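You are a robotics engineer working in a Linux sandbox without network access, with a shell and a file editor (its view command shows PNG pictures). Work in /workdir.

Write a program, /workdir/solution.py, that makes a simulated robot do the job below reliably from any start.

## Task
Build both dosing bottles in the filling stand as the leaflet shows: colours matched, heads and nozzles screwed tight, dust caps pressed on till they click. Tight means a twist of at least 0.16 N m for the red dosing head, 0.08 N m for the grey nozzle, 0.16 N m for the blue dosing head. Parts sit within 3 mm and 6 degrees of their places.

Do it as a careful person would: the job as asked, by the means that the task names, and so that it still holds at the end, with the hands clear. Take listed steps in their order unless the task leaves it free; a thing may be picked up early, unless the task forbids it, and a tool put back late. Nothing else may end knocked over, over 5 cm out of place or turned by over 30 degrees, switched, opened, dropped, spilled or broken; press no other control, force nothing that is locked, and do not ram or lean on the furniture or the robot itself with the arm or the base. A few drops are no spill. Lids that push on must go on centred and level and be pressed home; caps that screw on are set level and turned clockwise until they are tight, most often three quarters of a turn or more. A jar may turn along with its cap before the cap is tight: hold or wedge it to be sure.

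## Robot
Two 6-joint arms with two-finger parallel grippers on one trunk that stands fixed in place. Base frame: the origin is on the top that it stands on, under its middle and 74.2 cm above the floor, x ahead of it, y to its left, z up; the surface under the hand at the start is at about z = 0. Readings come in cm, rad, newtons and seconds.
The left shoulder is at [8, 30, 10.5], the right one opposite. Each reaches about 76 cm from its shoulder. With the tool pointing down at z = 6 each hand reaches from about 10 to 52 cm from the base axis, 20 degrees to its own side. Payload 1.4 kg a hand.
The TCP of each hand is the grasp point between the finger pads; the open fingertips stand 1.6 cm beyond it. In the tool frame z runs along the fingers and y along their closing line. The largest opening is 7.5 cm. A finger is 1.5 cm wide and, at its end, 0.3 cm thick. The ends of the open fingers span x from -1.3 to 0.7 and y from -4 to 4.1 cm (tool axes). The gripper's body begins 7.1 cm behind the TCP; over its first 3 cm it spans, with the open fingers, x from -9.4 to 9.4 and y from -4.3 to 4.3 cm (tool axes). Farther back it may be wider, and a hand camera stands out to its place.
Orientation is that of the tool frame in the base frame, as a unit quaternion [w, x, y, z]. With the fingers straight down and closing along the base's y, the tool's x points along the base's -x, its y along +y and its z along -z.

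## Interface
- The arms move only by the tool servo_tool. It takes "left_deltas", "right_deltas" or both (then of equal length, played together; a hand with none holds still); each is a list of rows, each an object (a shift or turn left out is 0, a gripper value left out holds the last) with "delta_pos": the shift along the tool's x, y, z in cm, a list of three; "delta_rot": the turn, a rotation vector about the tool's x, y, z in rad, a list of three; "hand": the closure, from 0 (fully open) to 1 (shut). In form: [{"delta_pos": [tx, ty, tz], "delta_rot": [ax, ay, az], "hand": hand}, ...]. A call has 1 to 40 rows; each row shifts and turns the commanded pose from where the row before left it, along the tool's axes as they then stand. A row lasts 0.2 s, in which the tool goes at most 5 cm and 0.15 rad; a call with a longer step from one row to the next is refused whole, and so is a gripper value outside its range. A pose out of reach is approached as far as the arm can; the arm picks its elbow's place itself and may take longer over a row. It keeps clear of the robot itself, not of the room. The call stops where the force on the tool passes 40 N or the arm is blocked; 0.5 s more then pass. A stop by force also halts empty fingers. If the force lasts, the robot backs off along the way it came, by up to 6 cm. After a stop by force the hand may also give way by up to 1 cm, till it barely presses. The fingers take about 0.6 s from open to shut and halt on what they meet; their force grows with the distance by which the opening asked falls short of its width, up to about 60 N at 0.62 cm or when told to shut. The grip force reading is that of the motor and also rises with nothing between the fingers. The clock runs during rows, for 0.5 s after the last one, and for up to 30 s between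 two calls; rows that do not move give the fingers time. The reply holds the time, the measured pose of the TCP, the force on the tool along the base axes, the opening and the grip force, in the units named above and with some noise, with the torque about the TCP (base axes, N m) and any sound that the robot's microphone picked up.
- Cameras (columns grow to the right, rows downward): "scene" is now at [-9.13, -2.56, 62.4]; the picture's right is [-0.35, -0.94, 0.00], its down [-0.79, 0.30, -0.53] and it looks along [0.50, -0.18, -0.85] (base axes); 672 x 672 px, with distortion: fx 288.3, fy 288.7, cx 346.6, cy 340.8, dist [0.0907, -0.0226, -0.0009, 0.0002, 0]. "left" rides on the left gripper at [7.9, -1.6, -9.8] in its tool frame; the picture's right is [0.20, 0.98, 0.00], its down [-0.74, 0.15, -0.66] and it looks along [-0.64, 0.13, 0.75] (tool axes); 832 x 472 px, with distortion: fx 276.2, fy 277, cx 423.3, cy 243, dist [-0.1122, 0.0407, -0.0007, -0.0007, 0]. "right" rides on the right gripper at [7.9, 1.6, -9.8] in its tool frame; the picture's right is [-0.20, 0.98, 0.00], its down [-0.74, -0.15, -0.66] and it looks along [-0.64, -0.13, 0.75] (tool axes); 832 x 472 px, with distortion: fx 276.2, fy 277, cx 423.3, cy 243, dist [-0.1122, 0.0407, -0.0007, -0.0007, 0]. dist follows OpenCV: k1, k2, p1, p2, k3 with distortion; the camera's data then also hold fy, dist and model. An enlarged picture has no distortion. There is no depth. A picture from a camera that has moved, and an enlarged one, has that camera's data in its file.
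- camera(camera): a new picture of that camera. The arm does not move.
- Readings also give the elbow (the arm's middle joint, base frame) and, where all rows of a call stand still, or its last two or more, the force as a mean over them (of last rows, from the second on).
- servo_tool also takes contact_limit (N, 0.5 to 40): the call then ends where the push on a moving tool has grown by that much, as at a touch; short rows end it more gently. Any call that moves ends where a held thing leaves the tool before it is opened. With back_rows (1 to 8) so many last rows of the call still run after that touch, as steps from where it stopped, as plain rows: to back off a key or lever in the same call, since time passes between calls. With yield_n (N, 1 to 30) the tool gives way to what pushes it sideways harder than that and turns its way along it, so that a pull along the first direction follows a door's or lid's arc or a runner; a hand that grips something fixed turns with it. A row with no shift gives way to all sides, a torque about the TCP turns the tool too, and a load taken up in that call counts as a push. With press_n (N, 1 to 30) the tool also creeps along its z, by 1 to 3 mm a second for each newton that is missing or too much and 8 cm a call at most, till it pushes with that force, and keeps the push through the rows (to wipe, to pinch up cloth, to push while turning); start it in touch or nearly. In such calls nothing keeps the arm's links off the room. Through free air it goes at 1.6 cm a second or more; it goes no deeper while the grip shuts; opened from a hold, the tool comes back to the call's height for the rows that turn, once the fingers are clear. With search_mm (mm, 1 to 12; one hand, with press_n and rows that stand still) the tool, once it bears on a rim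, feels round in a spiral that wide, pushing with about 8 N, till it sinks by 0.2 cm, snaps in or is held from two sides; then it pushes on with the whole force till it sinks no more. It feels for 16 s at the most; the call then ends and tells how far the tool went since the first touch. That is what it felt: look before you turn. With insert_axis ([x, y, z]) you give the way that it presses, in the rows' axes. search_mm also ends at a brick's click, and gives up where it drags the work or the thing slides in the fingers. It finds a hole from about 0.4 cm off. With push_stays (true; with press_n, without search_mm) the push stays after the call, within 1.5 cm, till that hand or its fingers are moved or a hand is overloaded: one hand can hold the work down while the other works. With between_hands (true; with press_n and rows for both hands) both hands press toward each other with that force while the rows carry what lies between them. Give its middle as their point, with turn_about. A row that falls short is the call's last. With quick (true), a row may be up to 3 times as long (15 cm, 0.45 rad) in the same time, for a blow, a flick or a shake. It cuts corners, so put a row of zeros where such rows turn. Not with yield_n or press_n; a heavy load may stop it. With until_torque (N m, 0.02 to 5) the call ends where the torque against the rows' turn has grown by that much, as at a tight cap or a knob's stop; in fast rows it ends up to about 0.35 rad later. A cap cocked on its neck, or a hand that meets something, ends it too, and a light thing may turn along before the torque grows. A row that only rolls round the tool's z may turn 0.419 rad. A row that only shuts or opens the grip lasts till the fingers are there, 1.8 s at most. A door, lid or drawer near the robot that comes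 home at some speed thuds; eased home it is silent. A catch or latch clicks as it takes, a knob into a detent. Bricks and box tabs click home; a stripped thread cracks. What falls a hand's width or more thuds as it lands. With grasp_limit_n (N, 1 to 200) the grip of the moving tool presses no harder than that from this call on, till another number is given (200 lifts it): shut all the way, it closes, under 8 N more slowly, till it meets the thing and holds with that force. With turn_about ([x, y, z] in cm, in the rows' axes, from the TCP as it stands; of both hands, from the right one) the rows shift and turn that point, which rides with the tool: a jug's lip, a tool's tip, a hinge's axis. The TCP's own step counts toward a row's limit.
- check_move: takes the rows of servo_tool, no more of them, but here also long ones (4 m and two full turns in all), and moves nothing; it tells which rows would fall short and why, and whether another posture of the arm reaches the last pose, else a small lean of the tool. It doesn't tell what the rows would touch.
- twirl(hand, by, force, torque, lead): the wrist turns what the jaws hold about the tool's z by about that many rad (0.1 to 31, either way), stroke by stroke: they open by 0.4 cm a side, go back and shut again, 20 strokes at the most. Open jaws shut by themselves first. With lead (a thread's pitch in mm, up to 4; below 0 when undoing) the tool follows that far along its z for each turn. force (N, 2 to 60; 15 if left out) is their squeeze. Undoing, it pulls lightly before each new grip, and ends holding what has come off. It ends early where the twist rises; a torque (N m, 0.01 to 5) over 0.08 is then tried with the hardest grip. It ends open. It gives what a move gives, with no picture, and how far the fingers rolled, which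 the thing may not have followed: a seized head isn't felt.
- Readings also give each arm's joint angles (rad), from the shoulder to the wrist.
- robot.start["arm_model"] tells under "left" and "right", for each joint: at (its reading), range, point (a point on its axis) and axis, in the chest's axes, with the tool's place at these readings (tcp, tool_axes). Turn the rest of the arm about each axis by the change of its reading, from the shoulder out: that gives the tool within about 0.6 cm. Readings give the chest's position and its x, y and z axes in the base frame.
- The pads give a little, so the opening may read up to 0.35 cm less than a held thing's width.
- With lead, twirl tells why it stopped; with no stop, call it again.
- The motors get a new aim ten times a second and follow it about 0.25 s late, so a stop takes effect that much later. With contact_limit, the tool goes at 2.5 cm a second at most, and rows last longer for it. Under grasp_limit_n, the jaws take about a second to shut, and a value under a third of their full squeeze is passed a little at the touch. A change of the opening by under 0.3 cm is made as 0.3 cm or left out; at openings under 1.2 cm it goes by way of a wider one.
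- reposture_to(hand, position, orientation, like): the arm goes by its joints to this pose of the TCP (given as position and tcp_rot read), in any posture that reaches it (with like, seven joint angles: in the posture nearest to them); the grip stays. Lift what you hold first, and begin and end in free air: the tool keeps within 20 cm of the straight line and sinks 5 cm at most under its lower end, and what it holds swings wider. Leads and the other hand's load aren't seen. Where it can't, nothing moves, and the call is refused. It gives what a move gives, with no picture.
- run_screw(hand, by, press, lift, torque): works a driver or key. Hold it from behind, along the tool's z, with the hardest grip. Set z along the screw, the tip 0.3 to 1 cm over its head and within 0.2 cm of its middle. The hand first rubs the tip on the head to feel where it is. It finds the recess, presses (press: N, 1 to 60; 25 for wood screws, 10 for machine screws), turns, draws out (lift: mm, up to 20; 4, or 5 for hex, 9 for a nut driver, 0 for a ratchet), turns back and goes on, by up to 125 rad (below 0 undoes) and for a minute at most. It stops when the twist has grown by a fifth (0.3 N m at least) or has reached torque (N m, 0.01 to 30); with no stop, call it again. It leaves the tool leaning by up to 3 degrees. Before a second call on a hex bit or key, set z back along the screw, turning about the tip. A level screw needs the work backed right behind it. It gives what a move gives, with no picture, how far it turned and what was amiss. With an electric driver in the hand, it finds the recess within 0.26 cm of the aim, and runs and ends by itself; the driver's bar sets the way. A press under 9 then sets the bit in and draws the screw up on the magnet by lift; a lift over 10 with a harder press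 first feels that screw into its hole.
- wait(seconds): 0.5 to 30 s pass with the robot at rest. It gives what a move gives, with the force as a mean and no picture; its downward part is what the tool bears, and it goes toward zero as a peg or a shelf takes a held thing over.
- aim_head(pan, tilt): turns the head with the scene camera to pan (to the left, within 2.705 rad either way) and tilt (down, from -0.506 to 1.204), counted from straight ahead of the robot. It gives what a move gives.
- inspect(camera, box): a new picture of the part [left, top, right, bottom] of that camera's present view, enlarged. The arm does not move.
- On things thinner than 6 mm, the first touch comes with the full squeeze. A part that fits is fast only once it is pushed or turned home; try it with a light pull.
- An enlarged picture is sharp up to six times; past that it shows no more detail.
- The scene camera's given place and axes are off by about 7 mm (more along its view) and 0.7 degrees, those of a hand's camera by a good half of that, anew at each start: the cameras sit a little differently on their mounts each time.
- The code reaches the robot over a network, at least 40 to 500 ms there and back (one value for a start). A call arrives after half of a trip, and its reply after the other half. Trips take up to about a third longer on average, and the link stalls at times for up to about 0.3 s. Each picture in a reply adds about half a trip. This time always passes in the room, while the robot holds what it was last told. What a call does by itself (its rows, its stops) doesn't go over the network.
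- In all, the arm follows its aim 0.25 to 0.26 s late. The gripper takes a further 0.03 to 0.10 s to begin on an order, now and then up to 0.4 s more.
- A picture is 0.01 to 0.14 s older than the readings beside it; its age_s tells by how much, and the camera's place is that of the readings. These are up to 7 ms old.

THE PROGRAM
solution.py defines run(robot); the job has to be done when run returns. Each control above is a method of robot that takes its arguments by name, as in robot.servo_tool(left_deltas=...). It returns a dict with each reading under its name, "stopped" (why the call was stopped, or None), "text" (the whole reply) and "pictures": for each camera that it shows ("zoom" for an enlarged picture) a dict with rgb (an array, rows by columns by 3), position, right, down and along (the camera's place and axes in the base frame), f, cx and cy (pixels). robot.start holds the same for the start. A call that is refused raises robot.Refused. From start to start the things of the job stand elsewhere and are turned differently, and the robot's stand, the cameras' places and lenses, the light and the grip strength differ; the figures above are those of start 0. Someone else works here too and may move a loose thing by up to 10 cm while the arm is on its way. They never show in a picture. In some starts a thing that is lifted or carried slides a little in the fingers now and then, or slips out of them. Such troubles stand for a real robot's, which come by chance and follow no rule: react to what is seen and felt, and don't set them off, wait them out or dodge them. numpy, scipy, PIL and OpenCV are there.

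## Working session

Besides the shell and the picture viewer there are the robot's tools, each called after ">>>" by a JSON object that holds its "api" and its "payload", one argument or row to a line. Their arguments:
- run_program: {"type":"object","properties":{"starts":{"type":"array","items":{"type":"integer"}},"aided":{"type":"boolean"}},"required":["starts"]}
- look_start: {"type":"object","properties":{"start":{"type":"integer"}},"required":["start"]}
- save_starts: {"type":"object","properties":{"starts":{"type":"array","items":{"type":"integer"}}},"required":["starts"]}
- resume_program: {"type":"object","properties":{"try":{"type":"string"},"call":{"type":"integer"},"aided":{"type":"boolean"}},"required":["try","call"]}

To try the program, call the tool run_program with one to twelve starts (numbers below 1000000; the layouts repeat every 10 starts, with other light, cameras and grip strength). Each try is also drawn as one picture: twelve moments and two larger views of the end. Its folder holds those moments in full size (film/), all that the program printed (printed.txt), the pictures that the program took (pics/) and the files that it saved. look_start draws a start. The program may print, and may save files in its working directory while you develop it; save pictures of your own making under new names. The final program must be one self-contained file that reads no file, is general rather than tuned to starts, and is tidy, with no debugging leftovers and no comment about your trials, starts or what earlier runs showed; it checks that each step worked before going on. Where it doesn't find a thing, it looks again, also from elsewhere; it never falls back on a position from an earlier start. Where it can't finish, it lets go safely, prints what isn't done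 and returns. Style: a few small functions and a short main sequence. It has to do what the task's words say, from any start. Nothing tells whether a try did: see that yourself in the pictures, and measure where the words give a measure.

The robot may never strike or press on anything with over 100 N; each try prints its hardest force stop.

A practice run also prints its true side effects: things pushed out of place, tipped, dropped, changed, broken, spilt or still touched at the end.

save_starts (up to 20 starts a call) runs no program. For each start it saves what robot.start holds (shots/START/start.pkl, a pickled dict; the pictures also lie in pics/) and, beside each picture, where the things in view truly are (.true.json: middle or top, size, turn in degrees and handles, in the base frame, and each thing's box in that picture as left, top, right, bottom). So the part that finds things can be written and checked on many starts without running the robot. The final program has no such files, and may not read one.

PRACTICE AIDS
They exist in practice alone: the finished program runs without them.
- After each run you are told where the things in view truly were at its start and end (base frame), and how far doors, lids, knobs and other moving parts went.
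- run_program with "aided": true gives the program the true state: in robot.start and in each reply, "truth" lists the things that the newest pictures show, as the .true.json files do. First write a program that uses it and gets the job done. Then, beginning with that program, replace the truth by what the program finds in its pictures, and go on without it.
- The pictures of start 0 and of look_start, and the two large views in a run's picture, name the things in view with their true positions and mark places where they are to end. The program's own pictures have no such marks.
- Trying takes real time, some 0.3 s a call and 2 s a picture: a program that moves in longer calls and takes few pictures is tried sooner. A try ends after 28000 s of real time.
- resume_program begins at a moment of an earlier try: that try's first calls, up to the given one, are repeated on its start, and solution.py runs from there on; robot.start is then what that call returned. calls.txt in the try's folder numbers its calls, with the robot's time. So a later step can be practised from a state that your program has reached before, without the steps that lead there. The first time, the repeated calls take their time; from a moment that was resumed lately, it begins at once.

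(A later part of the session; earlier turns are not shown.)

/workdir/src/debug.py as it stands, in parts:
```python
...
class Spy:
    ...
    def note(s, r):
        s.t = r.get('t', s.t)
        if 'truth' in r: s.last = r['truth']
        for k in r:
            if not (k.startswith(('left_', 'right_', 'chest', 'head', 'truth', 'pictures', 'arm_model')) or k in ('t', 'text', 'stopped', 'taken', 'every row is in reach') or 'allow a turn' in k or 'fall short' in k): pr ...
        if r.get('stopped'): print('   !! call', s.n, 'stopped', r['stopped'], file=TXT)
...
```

```bash
cd /workdir && sed -i "s/ or 'allow a turn' in k/ or 'of its own' in k or 'allow a turn' in k/" src/debug.py; awk '$1>=94' runs/034_start23/log.txt | grep -v 'of its own' | grep -v ' glide ' | cut -c1-230 | head -190
```

```text
  94  194.9 >> mount red bottle
  94  194.9 >> pick red bottle
  95  194.9    choose_grip [0.18 0.  ]
  99  204.4 fit bottle 0.56 [-0.11 -0.31  0.01] [-0.2 -0.2] | fingers 0.71 cam [ 0.033 -0.116  0.24   0.008 -0.003 -0.003]
  99  204.4    sight True [18.93 -2.17  0.41] tcp [18.64 -2.11 12.29] F [-0.5 -2.1 -1.2] Mz 0.03 open 6.21 | bottle d[-0.01 -0.18] z0.4 t0 y-84.0
 103  209.2 fit bottle 0.69 [0.07 0.02 0.  ] [-0.1 -0.3] | fingers 0.65 cam [-0.013  0.001  0.003  0.001  0.001  0.001]
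 103  209.2    sight True [18.91 -2.25  0.41] tcp [18.82 -2.08  5.55] F [1.1 0.5 0.6] Mz 0.00 open 6.21 | bottle d[ 0.02 -0.1 ] z0.4 t0 y-84.0
 107  213.9    settle miss [-0.05 -0.04  0.04]
 108  215.9    grip tcp [18.86 -2.28  5.05] F [-0.1 -0.9  0.2] Mz 0.01 open 3.87
 109  217.9 >> insert red bottle
 114  226.0 fit bottle 0.71 [0.06 0.04 0.  ] [-0.1 -0.4] | nothing 0.00 [-0. -0. -0.] [-0. -0.] | stand 0.69 | nothing 0.00 [-0. -0. -0.] [-0. -0.] | fingers 0.91 cam [-0.111 -0.028  0.027  0.003  0.001  0.   ]
 114  226.0 fit bottle 0.70 [0.06 0.04 0.  ] [-0.1 -0.4] | nothing 0.00 [-0. -0. -0.] [-0. -0.] | stand 0.69 | nothing 0.00 [-0. -0. -0.] [-0. -0.] | fingers 0.91 cam [-0.11  -0.028  0.027  0.003  0.001  0.   ]
 114  226.0    look_at_stack held [ 0.672  0.027  4.591 -0.002  0.168  0.002] foot-axis [ 0.02 -0.04  4.01] | bottle d[ 0.14 -0.03] z3.9 t0 y-154.0
 118  229.3 fit bottle 0.48 [-0.02 -0.01 -0.13] [0.2 2.7] | nothing 0.00 [0. 0. 0.] [0. 0.] | stand 0.74 | nothing 0.00 [0. 0. 0.] [0. 0.] | fingers 0.91 cam [-0.1    0.002  0.032  0.002 -0.     0.002]
 118  229.3 fit bottle 0.45 [-0.04 -0.   -0.12] [0.4 2.8] | nothing 0.00 [0. 0. 0.] [0. 0.] | stand 0.74 | nothing 0.00 [0. 0. 0.] [0. 0.] | fingers 0.91 cam [-0.102  0.002  0.031  0.002 -0.     0.002]
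 118  229.3    look_at_stack held [ 0.932  0.027  4.671 -0.004  0.216  0.002] foot-axis [-0.36  0.06  2.85] | bottle d[ 0.04 -0.03] z2.8 t1 y-155.0
 123  234.8    settle miss [-0.02  0.03  0.03]
 124  236.0    dip foot [ 23.33 -33.24   2.67] tcp [ 23.54 -33.28   7.43] F [-2.7 -1.4  7. ] Mz 0.00 open 3.87
 127  237.6 fit bottle 0.68 [0.02 0.01 0.13] [-0.1 -2.7] | nothing 0.00 [0. 0. 0.] [0. 0.] | stand 0.76 | nothing 0.00 [0. 0. 0.] [0. 0.] | fingers 0.92 cam [-0.057  0.015  0.02   0.    -0.001  0.002]
 127  237.6 fit bottle 0.68 [0.02 0.01 0.13] [-0.1 -2.7] | nothing 0.00 [0. 0. 0.] [0. 0.] | stand 0.75 | nothing 0.00 [0. 0. 0.] [0. 0.] | fingers 0.92 cam [-0.058  0.015  0.02   0.001 -0.001  0.002]
 127  237.6    look_at_stack held [ 0.674  0.028  4.592 -0.002  0.168  0.002] foot-axis [0.05 0.   3.96] | bottle d[ 0.04 -0.03] z3.8 t2 y-154.0
 131  240.9 fit bottle 0.70 [-0.  0. -0.] [-0.  0.] | nothing 0.00 [-0. -0. -0.] [-0. -0.] | stand 0.68 | nothing 0.00 [-0. -0. -0.] [-0. -0.] | fingers 0.92 cam [-0.027 -0.031  0.037  0.002  0.001  0.001]
 131  240.9 fit bottle 0.48 [-0.14  0.01  0.01] [-0.1  3.1] | nothing 0.00 [-0. -0. -0.] [-0. -0.] | stand 0.81 | nothing 0.00 [-0. -0. -0.] [-0. -0.] | fingers 0.89 cam [-0.039 -0.033  0.033  0.002  0.001  0.001]
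 131  240.9    look_at_stack held [ 0.679  0.03   4.593 -0.002  0.169  0.002] foot-axis [-0.05  0.06  2.95] | bottle d[0.14 0.07] z2.8 t0 y-154.0
 136  246.4    settle miss [-0.01  0.03 -0.09]
 137  247.6    dip foot [ 23.73 -33.28   2.86] tcp [ 23.63 -33.27   7.5 ] F [-3.3 -0.3 10. ] Mz -0.02 open 3.87
 140  249.2 fit bottle 0.66 [-0.  0.  0.] [ 0.1 -0. ] | nothing 0.00 [-0. -0. -0.] [-0. -0.] | stand 0.76 | nothing 0.00 [-0. -0. -0.] [-0. -0.] | fingers 0.92 cam [-0.015 -0.023  0.011  0.     0.001  0.   ]
 140  249.2 fit bottle 0.29 [-0.09  0.03 -0.05] [0.8 2.5] | nothing 0.00 [-0. -0. -0.] [-0. -0.] | stand 0.82 | nothing 0.00 [-0. -0. -0.] [-0. -0.] | fingers 0.90 cam [-0.023 -0.024  0.008  0.     0.001  0.   ]
 140  249.2    look_at_stack held [ 0.681  0.039  4.592 -0.004  0.169  0.002] foot-axis [-0.42  0.08  3.71] | bottle d[-0.16  0.06] z3.5 t1 y-154.0
 144  252.5 fit bottle 0.46 [-0.02 -0.02 -0.11] [0.1 2.3] | nothing 0.00 [-0. -0. -0.] [-0. -0.] | stand 0.82 | nothing 0.00 [-0. -0. -0.] [-0. -0.] | fingers 0.91 cam [-0.017 -0.017  0.006  0.001  0.001  0.   ]
 144  252.5 fit bottle 0.44 [-0.02 -0.02 -0.11] [0.1 2.3] | nothing 0.00 [-0. -0. -0.] [-0. -0.] | stand 0.82 | nothing 0.00 [-0. -0. -0.] [-0. -0.] | fingers 0.91 cam [-0.017 -0.017  0.006  0.001  0.001  0.   ]
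 144  252.5    look_at_stack held [ 0.901  0.025  4.663 -0.005  0.21   0.002] foot-axis [-0.36  0.05  2.84] | bottle d[ 0.04 -0.03] z2.8 t1 y-154.0
 154  263.0    settle miss [-0.02  0.03 -0.13]
 155  264.2    dip foot [ 23.33 -33.2    2.65] tcp [ 23.49 -33.2    7.4 ] F [-2.1 -0.5  7.9] Mz 0.01 open 3.87
 158  265.8 fit bottle 0.68 [0.01 0.01 0.11] [-0.1 -2.3] | nothing 0.00 [0. 0. 0.] [0. 0.] | stand 0.74 | nothing 0.00 [0. 0. 0.] [0. 0.] | fingers 0.91 cam [-0.016 -0.033  0.004  0.001  0.     0.001]
 158  265.8 fit bottle 0.68 [0.01 0.01 0.11] [-0.1 -2.4] | nothing 0.00 [-0. -0. -0.] [-0. -0.] | stand 0.74 | nothing 0.00 [-0. -0. -0.] [-0. -0.] | fingers 0.91 cam [-0.016 -0.033  0.004  0.001  0.     0.001]
 158  265.8    look_at_stack held [ 0.68   0.029  4.595 -0.002  0.169  0.002] foot-axis [-0.1   0.05  3.6 ] | bottle d[-0.06  0.07] z3.5 t1 y-154.0
 162  268.9 fit bottle 0.71 [-0.  0.  0.] [-0.  0.] | nothing 0.00 [-0. -0. -0.] [-0. -0.] | stand 0.73 | nothing 0.00 [-0. -0. -0.] [-0. -0.] | fingers 0.91 cam [-0.006 -0.008  0.034  0.001  0.001  0.001]
 162  268.9 fit bottle 0.49 [-0.17  0.03  0.03] [0.2 3. ] | nothing 0.00 [-0. -0. -0.] [-0. -0.] | stand 0.79 | nothing 0.00 [-0. -0. -0.] [-0. -0.] | fingers 0.90 cam [-0.014 -0.008  0.03   0.001  0.001  0.   ]
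 162  268.9    look_at_stack held [ 0.684  0.028  4.594 -0.002  0.169  0.002] foot-axis [-0.1   0.04  3.08] | bottle d[ 0.04 -0.03] z3.0 t0 y-154.0
 169  276.4    settle miss [ 0.01  0.05 -0.09]
 170  277.6    dip foot [ 23.85 -33.25   2.88] tcp [ 23.76 -33.26   7.53] F [-1.5  1.   8.6] Mz -0.02 open 3.87
 173  279.2 fit bottle 0.68 [ 0. -0. -0.] [ 0. -0.] | nothing 0.00 [-0. -0. -0.] [-0. -0.] | stand 0.78 | nothing 0.00 [-0. -0. -0.] [-0. -0.] | fingers 0.91 cam [-0.007  0.009  0.013 -0.     0.002 -0.001]
 173  279.2 fit bottle 0.31 [-0.07  0.04 -0.1 ] [0.9 3. ] | nothing 0.00 [-0. -0. -0.] [-0. -0.] | stand 0.85 | nothing 0.00 [-0. -0. -0.] [-0. -0.] | fingers 0.91 cam [-0.009  0.009  0.011  0.     0.002 -0.001]
 173  279.2    look_at_stack held [ 0.681  0.031  4.596 -0.003  0.169  0.002] foot-axis [-0.43  0.05  3.75] | bottle d[-0.26  0.06] z3.6 t1 y-154.0
 177  282.6 fit bottle 0.70 [-0.  0.  0.] [-0.  0.] | nothing 0.00 [-0. -0. -0.] [-0. -0.] | stand 0.71 | nothing 0.00 [-0. -0. -0.] [-0. -0.] | fingers 0.91 cam [ 0.001 -0.045  0.026  0.001  0.001  0.   ]
 177  282.6 fit bottle 0.70 [-0.  0.  0.] [-0.  0.] | nothing 0.00 [-0. -0. -0.] [-0. -0.] | stand 0.71 | nothing 0.00 [-0. -0. -0.] [-0. -0.] | fingers 0.91 cam [ 0.001 -0.045  0.026  0.001  0.001  0.   ]
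 177  282.6    look_at_stack held [ 0.684  0.032  4.595 -0.003  0.169  0.002] foot-axis [0.08 0.   3.2 ] | bottle d[ 0.24 -0.02] z3.1 t0 y-154.0
 180  286.1    settle miss [0.   0.03 0.06]
 181  287.3    dip foot [ 23.26 -33.17   2.27] tcp [ 23.38 -33.21   6.91] F [ 0.4 -0.4  0. ] Mz 0.01 open 3.87
 187  293.1 fit bottle 0.69 [ 0.06 -0.18  0.14] [0.5 0.3] | nothing 0.00 [0. 0. 0.] [0. 0.] | stand 0.74 | nothing 0.00 [0. 0. 0.] [0. 0.] | fingers 0.86 cam [-0.034  0.006  0.017 -0.001 -0.001  0.001]
 187  293.1    is_seated True | bottle d[-0.06 -0.03] z0.8 t0 y-154.0
 187  293.1 >> photos
 192  300.1 fit bottle 0.50 [ 0.08 -0.11  0.01] [-0.1 -0.1] | stand 0.81 | nothing 0.00 [0. 0. 0.] [0. 0.] | fingers 0.78 cam [ 0.01  -0.093  0.078 -0.001 -0.001  0.   ]
 198  307.7 fit bottle 0.50 [-0.01 -0.15  0.02] [-0.1  0.3] | stand 0.64 | nothing 0.00 [0. 0. 0.] [0. 0.] | fingers 0.74 cam [-0.017 -0.023  0.042 -0.001 -0.001  0.   ]
 198  307.7 >> mount blue bottle
 198  307.7 >> pick blue bottle
 199  307.7    choose_grip [0.18 0.  ]
 202  313.9 fit bottle 0.52 [0.04 0.31 0.03] [ 0.3 -0.4] | fingers 1.00 cam [-0.015 -0.247  0.247  0.006 -0.     0.001]
 202  313.9    sight True [ 19.25 -74.83   0.43] tcp [ 19.03 -75.42  12.69] F [-0.6  2.2 -0.8] Mz -0.03 open 6.27 | bottle d[0.12 0.05] z0.4 t0 y-103.0
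 206  318.9 fit bottle 0.71 [0.02 0.06 0.02] [-0.1 -0.4] | fingers 0.80 cam [-0.011 -0.092  0.091  0.002 -0.     0.   ]
 206  318.9    sight True [ 18.97 -74.77   0.44] tcp [ 19.21 -74.72   5.35] F [-0.4  1.4 -0.8] Mz -0.06 open 6.27 | bottle d[ 0.39 -0.01] z0.4 t0 y-103.0
 209  322.4    settle miss [ 0.05  0.07 -0.1 ]
 210  324.4    grip tcp [ 19.03 -74.68   4.93] F [ 1.4 -2.6  2. ] Mz -0.01 open 3.87
 211  326.4 >> insert blue bottle
 216  334.3 fit bottle 0.71 [-0.03 -0.    0.04] [ 0.2 -0.4] | nothing 0.00 [-0. -0. -0.] [-0. -0.] | stand 0.50 | bottle 0.71 [ 0.12 -0.14  0.02] [-0.5  0.1] | fingers 0.90 cam [ 0.086 -0.017  0.071 -0.001 -0.    -0.   ]
 216  334.3 fit bottle 0.70 [-0.03 -0.    0.04] [ 0.2 -0.4] | nothing 0.00 [-0. -0. -0.] [-0. -0.] | stand 0.51 | bottle 0.73 [ 0.12 -0.14  0.02] [-0.5  0.1] | fingers 0.90 cam [ 0.087 -0.017  0.07  -0.001 -0.    -0.   ]
 216  334.3    look_at_stack held [ 0.708  0.014  4.393 -0.001  0.169 -0.   ] foot-axis [-0.03  0.07  4.11] | bottle d[0.06 0.03] z4.1 t0 y-73.0
 220  337.7 fit bottle 0.69 [-0.  0.  0.] [0.1 0. ] | nothing 0.00 [-0. -0. -0.] [-0. -0.] | stand 0.76 | bottle 0.66 [ 0.1  -0.15  0.03] [-0.4  0.2] | fingers 0.90 cam [ 0.087 -0.06   0.051 -0.002 -0.001 -0.001]
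 220  337.7 fit bottle 0.39 [-0.17  0.01  0.01] [0.  3.6] | nothing 0.00 [-0. -0. -0.] [-0. -0.] | stand 0.90 | bottle 0.68 [ 0.1  -0.16  0.03] [-0.4  0.2] | fingers 0.88 cam [ 0.095 -0.067  0.044 -0.002 -0.002 -0.001]
 220  337.7    look_at_stack held [ 0.714  0.024  4.39  -0.003  0.169  0.   ] foot-axis [0.01 0.08 3.06] | bottle d[0.06 0.03] z3.0 t0 y-73.0
 223  341.2    settle miss [ 0.01  0.03 -0.05]
 224  342.4    dip foot [ 17.8  -42.77   2.3 ] tcp [ 17.9  -42.86   6.75] F [-0.7  0.2 -1. ] Mz -0.01 open 3.87
 230  348.1 fit bottle 0.72 [-0.04 -0.14  0.08] [0.4 0.1] | nothing 0.00 [-0. -0. -0.] [-0. -0.] | stand 0.65 | bottle 0.77 [ 0.15 -0.2   0.04] [-0.5 -0.1] | fingers 0.85 cam [ 0.091  0.008  0.066 -0.002 -0.    -0.001]
 230  348.1    is_seated True | bottle d[-0.04  0.03] z0.8 t0 y-73.0
 230  348.1 >> photos
 235  355.2 fit bottle 0.50 [-0.01 -0.16  0.01] [-0.4 -0. ] | stand 0.75 | bottle 0.84 [ 0.09 -0.15  0.  ] [-0.3 -0.2] | fingers 0.74 cam [ 0.096 -0.054  0.075 -0.002  0.    -0.001]
 241  363.0 fit bottle 0.55 [-0.12 -0.07  0.02] [-0.1  0.7] | stand 0.55 | bottle 0.00 [0. 0. 0.] [0. 0.] | fingers 0.80 cam [ 0.038 -0.024  0.013 -0.001  0.001  0.002]
 241  363.0 >> mount red guide
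 241  363.0 >> pick red guide
 243  363.0    choose_grip [ 0.18 -0.25]
 246  370.6 fit guide 0.50 [0.03 0.   0.01] [-0.  -0.1] | fingers 0.92 cam [ 0.001 -0.02   0.015  0.    -0.    -0.   ]
 246  370.6    sight True [ 13.93 -14.96   0.41] tcp [ 13.9  -14.73   9.29] F [1.5 1.2 0.7] Mz -0.03 open 3.66 | guide d[ 0.02 -0.16] z0.4 t0 y-84.0
 250  375.0 fit guide 0.51 [ 0.03 -0.01  0.  ] [ 0.1 -0.1] | fingers 0.90 cam [ 0.002 -0.005  0.005  0.    -0.    -0.   ]
 250  375.0    sight True [ 13.96 -15.07   0.41] tcp [ 13.82 -14.84   4.28] F [ 0.7 -0.9  1.4] Mz 0.02 open 3.66 | guide d[-0.01 -0.05] z0.4 t0 y-84.0
 255  380.9    settle miss [0.   0.01 0.06]
 256  382.9    grip tcp [ 13.96 -15.05   3.62] F [ 0.8 -0.9  0.1] Mz -0.01 open 1.26
 257  384.9 >> insert red guide
 262  392.2 fit guide 0.58 [-0.04  0.02  0.02] [ 0.1 -1.1] | bottle 0.53 [ 0.04 -0.15  0.02] [-0.4 -0.1] | stand 0.87 | bottle 0.64 [-0.08 -0.06  0.  ] [0.1 0.2] | fingers 0.63 cam [-0.023 -0.075  0.017 -0.001 -0.001 -0.002]
 262  392.2 fit guide 0.68 [-0.14  0.03  0.11] [ 0.1 -2. ] | bottle 0.53 [ 0.04 -0.15  0.02] [-0.5 -0. ] | stand 0.85 | bottle 0.64 [-0.08 -0.06  0.  ] [0.1 0.2] | fingers 0.63 cam [-0.022 -0.076  0.018 -0.001 -0.001 -0.002]
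 262  392.2    look_at_stack held [ 0.599  0.035  3.031 -0.009  0.147  0.004] foot-axis [ 0.1  -0.02 11.5 ] | bottle d[ 0.09 -0.08] z0.8 t0 y-154.0; guide d[ 0.09 -0.08] z11.4 t1 y-135.0
 266  395.8 fit guide 0.71 [-0.02  0.    0.02] [-0.  0.] | bottle 0.48 [ 0.05 -0.13  0.02] [-0.3 -0.1] | stand 0.89 | bottle 0.64 [-0.07 -0.06  0.  ] [-0.   0.1] | fingers 0.64 cam [-0.043 -0.074  0.015 -0.001 -0.001 -0.001]
 266  395.8 fit guide 0.69 [-0.04  0.01  0.05] [-0.1 -0.2] | bottle 0.50 [ 0.05 -0.13  0.02] [-0.3 -0.1] | stand 0.89 | bottle 0.65 [-0.07 -0.06  0.01] [-0.   0.1] | fingers 0.64 cam [-0.043 -0.074  0.015 -0.001 -0.001 -0.001]
 266  395.8    look_at_stack held [ 0.615  0.036  3.004 -0.009  0.147  0.004] foot-axis [ 0.07  0.07 10.53] | bottle d[ 0.08 -0.06] z0.8 t0 y-154.0; guide d[0.18 0.05] z10.3 t2 y-135.0
 268  398.3    settle miss [-0.02  0.02  0.03]
 269  399.5    dip foot [ 23.39 -33.24   9.49] tcp [ 23.74 -33.28  12.54] F [0.3 0.4 1.1] Mz 0.03 open 1.26
 275  404.7 fit guide 0.63 [-0.01 -0.09  0.02] [0.9 1.3] | bottle 0.60 [ 0.04 -0.11  0.02] [ 0.1 -0.2] | stand 0.96 | bottle 0.63 [-0.1  -0.08 -0.  ] [ 0.  -0.2] | fingers 0.60 cam [-0.009 -0.07   0.047  0.    -0.001  0.001]
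 275  404.7    is_seated True | bottle d[-0.06 -0.03] z0.8 t0 y-154.0; guide d[-0.06 -0.03] z9.0 t0 y-135.0
 275  404.7 >> photos
 280  410.6 fit guide* 0.54 [ 0.04 -0.1   0.02] [-0.1  0.1] | stand 0.81 | bottle 0.00 [0. 0. 0.] [0. 0.] | fingers 0.80 cam [ 0.01  -0.08   0.068 -0.001 -0.001  0.   ]
 285  416.6 fit guide* 0.60 [ 0.02 -0.12  0.03] [0.1 0.1] | stand 0.85 | bottle 0.59 [-0.02 -0.08 -0.  ] [ 0.  -0.3] | fingers 0.97 cam [-0.018 -0.105  0.033 -0.    -0.002  0.002]
 290  422.4 fit guide* 0.53 [ 0.01 -0.11  0.02] [0.3 0.1] | stand 0.60 | bottle 0.74 [-0.09 -0.11  0.01] [-0.  0.] | fingers 0.79 cam [-0.042 -0.057  0.072 -0.001 -0.001  0.001]
 290  422.4 >> mount blue guide
 290  422.4 >> pick blue guide
 291  422.4    choose_grip [0.18 0.  ]
 294  428.6 fit guide 0.48 [-0.02 -0.01  0.01] [-0. -0.] | fingers 0.84 cam [ 0.001 -0.014  0.011  0.    -0.    -0.   ]
 294  428.6    sight True [ 14.97 -61.68   0.41] tcp [ 14.92 -61.97   9.23] F [-0.1 -0.9  0.4] Mz -0.03 open 3.58 | guide d[ 0.15 -0.03] z0.4 t0 y-103.0
 298  433.1 fit guide 0.48 [ 0.05 -0.03  0.  ] [-0.1 -0.1] | fingers 0.94 cam [-0.001 -0.008  0.007  0.    -0.    -0.   ]
 298  433.1    sight True [ 14.92 -61.72   0.41] tcp [ 14.91 -61.88   4.2 ] F [ 0.1 -0.1  2.1] Mz -0.04 open 3.58 | guide d[0.2 0. ] z0.4 t0 y-103.0
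 303  438.8    settle miss [0.04 0.04 0.12]
 304  440.8    grip tcp [ 14.95 -61.69   3.68] F [ 0.5 -0.3  0.4] Mz -0.03 open 1.25
 305  442.6 >> insert blue guide
 310  448.5 fit guide 0.62 [-0.03  0.01  0.06] [ 0.1 -1. ] | bottle 0.53 [ 0.01 -0.16  0.02] [-0.4  0.4] | stand 0.97 | guide* 0.51 [ 0.12 -0.13  0.01] [-0.1  0.6] | fingers 0.98 cam [-0.004 -0.089  0.064 -0.    -0.002 -0.002]
 310  448.5 fit guide 0.75 [-0.16  0.02  0.19] [ 0.2 -2.5] | bottle 0.52 [ 0.01 -0.16  0.02] [-0.4  0.4] | stand 0.97 | guide* 0.52 [ 0.12 -0.13  0.01] [-0.1  0.6] | fingers 0.98 cam [-0.004 -0.09   0.064 -0.    -0.002 -0.003]
 310  448.5    look_at_stack held [ 0.566  0.034  3.03  -0.005  0.139 -0.   ] foot-axis [ 0.14 -0.14 11.48] | bottle d[ 0.1  -0.04] z0.8 t0 y-73.0; guide d[ 0.2  -0.04] z11.4 t0 y-73.0
 314  452.1 fit guide 0.71 [-0.01  0.01  0.03] [0.  0.1] | bottle 0.57 [ 0.02 -0.17  0.02] [-0.5  0.3] | stand 1.00 | guide* 0.49 [ 0.14 -0.12  0.01] [0.1 0.5] | fingers 0.80 cam [ 0.011 -0.08   0.091 -0.    -0.003 -0.001]
 314  452.1 fit guide 0.70 [-0.03  0.01  0.04] [-0.  0.] | bottle 0.57 [ 0.02 -0.17  0.02] [-0.5  0.3] | stand 1.00 | guide* 0.49 [ 0.14 -0.12  0.01] [0.1 0.5] | fingers 0.80 cam [ 0.011 -0.08   0.091 -0.    -0.003 -0.001]
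 314  452.1    look_at_stack held [ 0.583  0.04   3.002 -0.005  0.141 -0.   ] foot-axis [ 0.03 -0.04 10.44] | bottle d[ 0.11 -0.04] z0.8 t0 y-73.0; guide d[ 0.11 -0.04] z10.3 t2 y-74.0
 316  454.7    settle miss [0.01 0.05 0.11]
 317  455.9    dip foot [ 17.8  -42.89   9.61] tcp [ 18.02 -43.12  12.65] F [-0.4 -0.3  0.2] Mz 0.00 open 1.25
 323  461.0 fit guide 0.62 [-0.02 -0.1   0.06] [0.4 0.5] | bottle 0.58 [ 0.03 -0.09  0.01] [ 0.  -0.2] | stand 1.00 | guide* 0.51 [ 0.08 -0.13  0.02] [-0.1  0.5] | fingers 1.00 cam [ 0.022 -0.041  0.057 -0.    -0.002  0.   ]
 323  461.0    is_seated True | bottle d[-0.04  0.03] z0.8 t0 y-73.0; guide d[-0.04  0.03] z9.0 t0 y-73.0
 323  461.0 >> photos
 328  467.0 fit guide* 0.46 [-0.01 -0.11  0.03] [-0. -0.] | stand 0.62 | guide* 0.83 [ 0.08 -0.14  0.01] [-0.2 -0.1] | fingers 0.79 cam [ 0.047 -0.061  0.054 -0.002 -0.001 -0.   ]
 333  473.0 fit guide* 0.65 [-0.01 -0.11  0.01] [-0.2  0.1] | stand 0.81 | guide* 0.66 [ 0.08 -0.08  0.01] [-0.   0.4] | fingers 0.97 cam [ 0.028 -0.066  0.09  -0.002 -0.    -0.001]
 338  479.0 fit guide* 0.49 [-0.09 -0.04  0.04] [0.1 0.4] | stand 0.58 | guide* 0.00 [0. 0. 0.] [0. 0.] | fingers 0.80 cam [-0.001 -0.005  0.015 -0.001  0.     0.001]
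 338  479.0 >> mount red pin
 338  479.0 >> pick red pin
 339  479.0    choose_grip [0.18 0.  ]
 342  486.8 fit pin* 0.46 [-0.07 -0.03  0.01] [-0.3  0.3] | fingers 0.87 cam [-0.001 -0.026  0.022 -0.    -0.    -0.   ]
 342  486.8    sight True [19.78 -8.31  0.41] tcp [19.78 -8.15  9.02] F [0.2 0.  1. ] Mz -0.01 open 3.39 | pin d[ 0.14 -0.01] z0.4 t0 y-84.0
 346  490.5 fit pin* 0.45 [0.04 0.01 0.01] [-0.1  0.2] | fingers 1.00 cam [ 0.003 -0.026  0.02  -0.    -0.    -0.   ]
 346  490.5    sight True [19.83 -8.3   0.42] tcp [19.74 -8.26  5.54] F [ 0.1 -0.1  1.7] Mz 0.00 open 3.39 | pin d[ 0.1  -0.02] z0.4 t0 y-84.0
 352  497.2    settle miss [-0.05 -0.04  0.12]
 353  499.2    grip tcp [19.77 -8.34  5.04] F [0.8 0.6 0.7] Mz 0.04 open 1.07
 354  501.2 >> insert red pin
 359  508.5 fit pin 0.76 [0.03 0.06 0.03] [-0.9 -0.8] | guide* 0.43 [ 0.05 -0.11  0.02] [-0.2 -0.1] | stand 0.90 | guide* 0.70 [-0.08 -0.01  0.01] [-0.2 -0.4] | fingers 0.99 cam [-0.055 -0.075  0.005 -0.001 -0.002 -0.001]
 359  508.5 fit pin 0.77 [-0.04  0.07  0.09] [-1.1 -1.2] | guide* 0.43 [ 0.05 -0.11  0.02] [-0.2 -0.1] | stand 0.90 | guide* 0.70 [-0.08 -0.01  0.01] [-0.2 -0.4] | fingers 0.99 cam [-0.054 -0.076  0.005 -0.001 -0.002 -0.001]
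 359  508.5    look_at_stack held [ 0.687 -0.014  4.545  0.012  0.169  0.002] foot-axis [ 0.11 -0.11 12.46] | bottle d[ 0.06 -0.05] z0.8 t0 y-154.0; guide d[ 0.06 -0.05] z9.0 t0 y-135.0; pin d[ 0.16 -0.04] z12.4 t1 y-147.0
 363  511.9 fit pin 0.71 [-0.03  0.01  0.03] [-0.1 -0.1] | guide* 0.48 [ 0.06 -0.1   0.02] [-0.1 -0.1] | stand 0.91 | guide* 0.58 [-0.05 -0.05  0.  ] [-0.  -0.1] | fingers 0.98 cam [-0.006 -0.071 -0.003 -0.    -0.001 -0.   ]
 363  511.9 fit pin 0.73 [-0.11  0.02  0.11] [-0.2 -0.5] | guide* 0.48 [ 0.06 -0.1   0.02] [-0.1 -0.1] | stand 0.91 | guide* 0.57 [-0.05 -0.05  0.  ] [-0.  -0.1] | fingers 0.98 cam [-0.007 -0.071 -0.004 -0.    -0.001 -0.   ]
 363  511.9    look_at_stack held [ 0.704 -0.012  4.516  0.014  0.167  0.002] foot-axis [-0.02  0.1  11.57] | bottle d[ 0.06 -0.03] z0.8 t0 y-154.0; guide d[ 0.06 -0.03] z9.0 t0 y-135.0; pin d[0.16 0.07] z11.4 t1 y-147.0
 366  515.5    settle miss [-0.02 -0.03  0.05]
 367  516.7    dip foot [ 23.43 -33.27  10.71] tcp [ 23.6  -33.33  15.27] F [-0.7 -0.6 -0.2] Mz 0.05 open 1.06
 373  522.9 fit pin 0.69 [ 0.1  -0.04  0.23] [3.  0.4] | guide* 0.55 [-0.03 -0.14  0.02] [-0.1  0.5] | stand 0.97 | guide* 0.64 [-0.07 -0.07  0.  ] [ 0.1 -0.4] | fingers 0.97 cam [ 0.004 -0.068  0.033  0.    -0.001  0.001]
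 373  522.9    is_seated True | bottle d[-0.06 -0.03] z0.8 t0 y-154.0; guide d[-0.06 -0.03] z9.0 t0 y-132.0; pin d[-0.06 -0.03] z8.6 t0 y-147.0
 373  522.9 >> photos
 378  529.1 fit pin* 0.50 [-0.01 -0.13  0.01] [-0.5  0.3] | stand 0.69 | guide* 0.00 [0. 0. 0.] [0. 0.] | fingers 0.78 cam [ 0.071 -0.125  0.095  0.001 -0.     0.001]
 383  535.4 fit pin* 0.57 [-0.01 -0.14  0.02] [-0.3  0.4] | stand 0.97 | guide* 0.65 [-0.04 -0.06 -0.  ] [ 0.1 -0.4] | fingers 0.91 cam [-0.017 -0.108  0.044  0.001 -0.001  0.001]
 388  541.4 fit pin* 0.46 [-0.07 -0.16  0.02] [-0.2  0.4] | stand 0.77 | guide* 0.69 [-0.1  -0.08  0.  ] [ 0.1 -0.2] | fingers 0.75 cam [-0.068 -0.06   0.058 -0.001 -0.001 -0.001]
 388  541.4 >> mount blue pin
 388  541.4 >> pick blue pin
 389  541.4    choose_grip [ 0.18 -0.25]
 392  547.4 fit pin* 0.42 [-0.04  0.09  0.01] [0.4 0.3] | fingers 0.92 cam [-0.003 -0.027  0.022 -0.     0.     0.   ]
 392  547.4    sight True [ 20.48 -69.     0.41] tcp [ 20.66 -69.44   8.85] F [ 1.3 -2.5  1.3] Mz -0.02 open 3.46 | pin d[0.19 0.07] z0.4 t0 y-103.0
 396  551.0 fit pin* 0.49 [-0.   -0.1   0.01] [-0.   0.4] | fingers 0.99 cam [-0.006 -0.02   0.017  0.     0.     0.   ]
 396  551.0    sight True [ 20.48 -68.9    0.42] tcp [ 20.6  -69.13   5.52] F [ 1.4 -0.4 -0.2] Mz 0.01 open 3.46 | pin d[ 0.19 -0.03] z0.4 t0 y-103.0
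 401  556.7    settle miss [-0.01  0.05 -0.04]
 402  558.7    grip tcp [ 20.49 -68.87   4.88] F [ 1.7 -1.5  1.1] Mz 0.01 open 1.07
 403  560.7 >> insert blue pin
 408  567.4 fit pin 0.69 [-0.04  0.01  0.14] [ 0.7 -0.9] | guide* 0.47 [ 0.03 -0.15  0.03] [-0.3  0.2] | stand 1.00 | pin* 0.57 [ 0.11 -0.14 -0.  ] [-0.3  0.9] | fingers 1.00 cam [ 0.005 -0.074  0.062 -0.    -0.001 -0.001]
 408  567.4 fit pin 0.73 [-0.14  0.02  0.22] [ 0.7 -1.4] | guide* 0.47 [ 0.03 -0.15  0.03] [-0.3  0.2] | stand 1.00 | pin* 0.57 [ 0.1  -0.14 -0.  ] [-0.3  0.9] | fingers 1.00 cam [ 0.005 -0.074  0.062 -0.    -0.001 -0.001]
 408  567.4    look_at_stack held [ 0.7    0.067  4.27  -0.013  0.158  0.003] foot-axis [ 0.2  -0.1  12.31] | bottle d[ 0.1  -0.02] z0.8 t0 y-73.0; guide d[ 0.1  -0.02] z9.0 t0 y-73.0; pin d[ 0.2  -0.02] z12.3 t1 y-63.0
 412  570.8 fit pin 0.70 [-0.04  0.01  0.03] [-0.1 -0. ] | guide* 0.51 [ 0.02 -0.13  0.02] [-0.3  0.2] | stand 1.00 | pin* 0.57 [ 0.12 -0.14 -0.  ] [-0.2  0.8] | fingers 1.00 cam [-0.018 -0.074  0.074 -0.001 -0.003 -0.   ]
 412  570.8 fit pin 0.71 [-0.12  0.02  0.11] [-0.2 -0.5] | guide* 0.49 [ 0.03 -0.14  0.02] [-0.3  0.1] | stand 1.00 | pin* 0.56 [ 0.12 -0.14 -0.  ] [-0.2  0.8] | fingers 1.00 cam [-0.018 -0.074  0.074 -0.001 -0.003 -0.   ]
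 412  570.8    look_at_stack held [ 0.728  0.067  4.234 -0.012  0.158  0.003] foot-axis [-0.03  0.04 11.37] | bottle d[ 0.08 -0.02] z0.8 t0 y-73.0; guide d[ 0.08 -0.02] z9.0 t0 y-73.0; pin d[0.08 0.08] z11.3 t1 y-64.0
 414  573.4    settle miss [ 0.03 -0.   -0.08]
 415  574.6    dip foot [ 17.88 -42.95  10.77] tcp [ 18.02 -43.09  15.07] F [ 0.  -0.2  0.1] Mz 0.04 open 1.07
 421  581.2 fit pin 0.66 [ 0.1  -0.09  0.02] [ 1.  -0.6] | guide* 0.52 [ 0.08 -0.07  0.01] [ 0.4 -0.2] | stand 1.00 | pin* 0.59 [ 0.12 -0.14  0.01] [-0.2  0.8] | fingers 0.92 cam [ 0.006 -0.038  0.061 -0.001 -0.002 -0.002]
 421  581.2    is_seated True | bottle d[-0.04  0.03] z0.8 t0 y-73.0; guide d[-0.04  0.03] z9.0 t0 y-73.0; pin d[-0.04  0.03] z8.6 t0 y-63.0
 421  581.2 >> photos
 426  587.4 fit pin* 0.49 [-0.04 -0.08  0.01] [0.2 0.2] | stand 0.69 | pin* 0.63 [ 0.05 -0.14  0.01] [-0.4  0.4] | fingers 0.75 cam [ 0.064 -0.054  0.025 -0.001 -0.001 -0.001]
 431  593.4 fit pin* 0.54 [-0.   -0.06  0.01] [ 0.1 -0. ] | stand 1.00 | pin* 0.57 [ 0.07 -0.07  0.01] [-0.2  0.6] | fingers 0.95 cam [ 0.05  -0.047  0.082 -0.001 -0.    -0.   ]
 436  599.4 fit pin* 0.46 [-0.04 -0.02  0.03] [0.3 0.2] | stand 0.63 | pin* 0.00 [0. 0. 0.] [0. 0.] | fingers 0.76 cam [ 0.002 -0.01  -0.02   0.     0.     0.001]
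 436  599.4 >> mount red head
 436  599.4 >> pick red head
 437  599.4    choose_grip [0.18 0.  ]
 440  606.6 fit head 0.42 [ 0.14  0.04 -0.02] [ 0.2 -0.6] | fingers 0.97 cam [ 0.001  0.05  -0.039  0.001  0.     0.   ]
 440  606.6    sight True [ 21.44 -20.07   0.38] tcp [ 21.36 -20.03   9.28] F [ 0.7 -0.3  1.2] Mz -0.03 open 5.97 | head d[-0.11 -0.21] z0.4 t0 y96.0
 444  611.2 fit head 0.54 [ 0.04  0.03 -0.02] [-0.1 -0.3] | fingers 0.74 cam [-0.001  0.039 -0.033  0.     0.     0.   ]
 444  611.2    sight True [ 21.39 -20.14   0.36] tcp [ 21.2  -20.07   3.13] F [-0.4  0.2  1. ] Mz 0.04 open 5.97 | head d[-0.06 -0.14] z0.4 t0 y96.0
 448  615.9    settle miss [-0.05  0.05  0.02]
 449  618.5    grip tcp [ 21.33 -20.08   2.57] F [ 0.8 -0.5  0.1] Mz 0.03 open 3.47
 450  620.5 >> insert red head
 455  626.8 fit head 0.56 [ 0.02 -0.02  0.01] [-0.4 -0. ] | pin* 0.50 [-0.   -0.13  0.01] [-0.4  0.3] | stand 0.72 | pin* 0.56 [-0.1   0.04  0.02] [ 0.4 -0.3] | fingers 0.91 cam [-0.04  -0.048 -0.014 -0.    -0.003  0.   ]
 455  626.8 fit head 0.45 [ 0.05 -0.02  0.02] [-0.6 -1.7] | pin* 0.50 [-0.   -0.13  0.01] [-0.4  0.3] | stand 0.72 | pin* 0.56 [-0.1   0.04  0.02] [ 0.4 -0.3] | fingers 0.91 cam [-0.04  -0.048 -0.014 -0.    -0.003  0.   ]
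 455  626.8    look_at_stack held [ 0.376 -0.034  2.173  0.003  0.188  0.005] foot-axis [-0.12 -0.2  14.82] | bottle d[ 0.05 -0.1 ] z0.8 t0 y-154.0; guide d[ 0.05 -0.1 ] z9.0 t0 y-132.0; pin d[ 0.05 -0.1 ] z8.6 t0 y-147.0; head d[
 459  631.2 fit head 0.54 [-0. -0. -0.] [-0.2  0.2] | pin* 0.52 [ 0.01 -0.14  0.02] [-0.1  0.2] | stand 1.00 | pin* 0.68 [-0.14  0.01  0.01] [ 0.7 -0.2] | fingers 0.94 cam [-0.03  -0.06  -0.    -0.    -0.002  0.002]
 459  631.2 fit head 0.56 [-0. -0. -0.] [-0.3  0.2] | pin* 0.51 [ 0.01 -0.14  0.01] [-0.2  0.2] | stand 1.00 | pin* 0.68 [-0.14  0.01  0.01] [ 0.7 -0.1] | fingers 0.94 cam [-0.03  -0.06  -0.    -0.    -0.002  0.002]
 459  631.2    look_at_stack held [ 0.384 -0.045  2.175  0.007  0.191  0.004] foot-axis [-0.07 -0.06 11.73] | bottle d[ 0.07 -0.1 ] z0.8 t0 y-154.0; guide d[ 0.07 -0.1 ] z9.0 t0 y-132.0; pin d[ 0.07 -0.1 ] z8.6 t0 y-147.0; head d[
```

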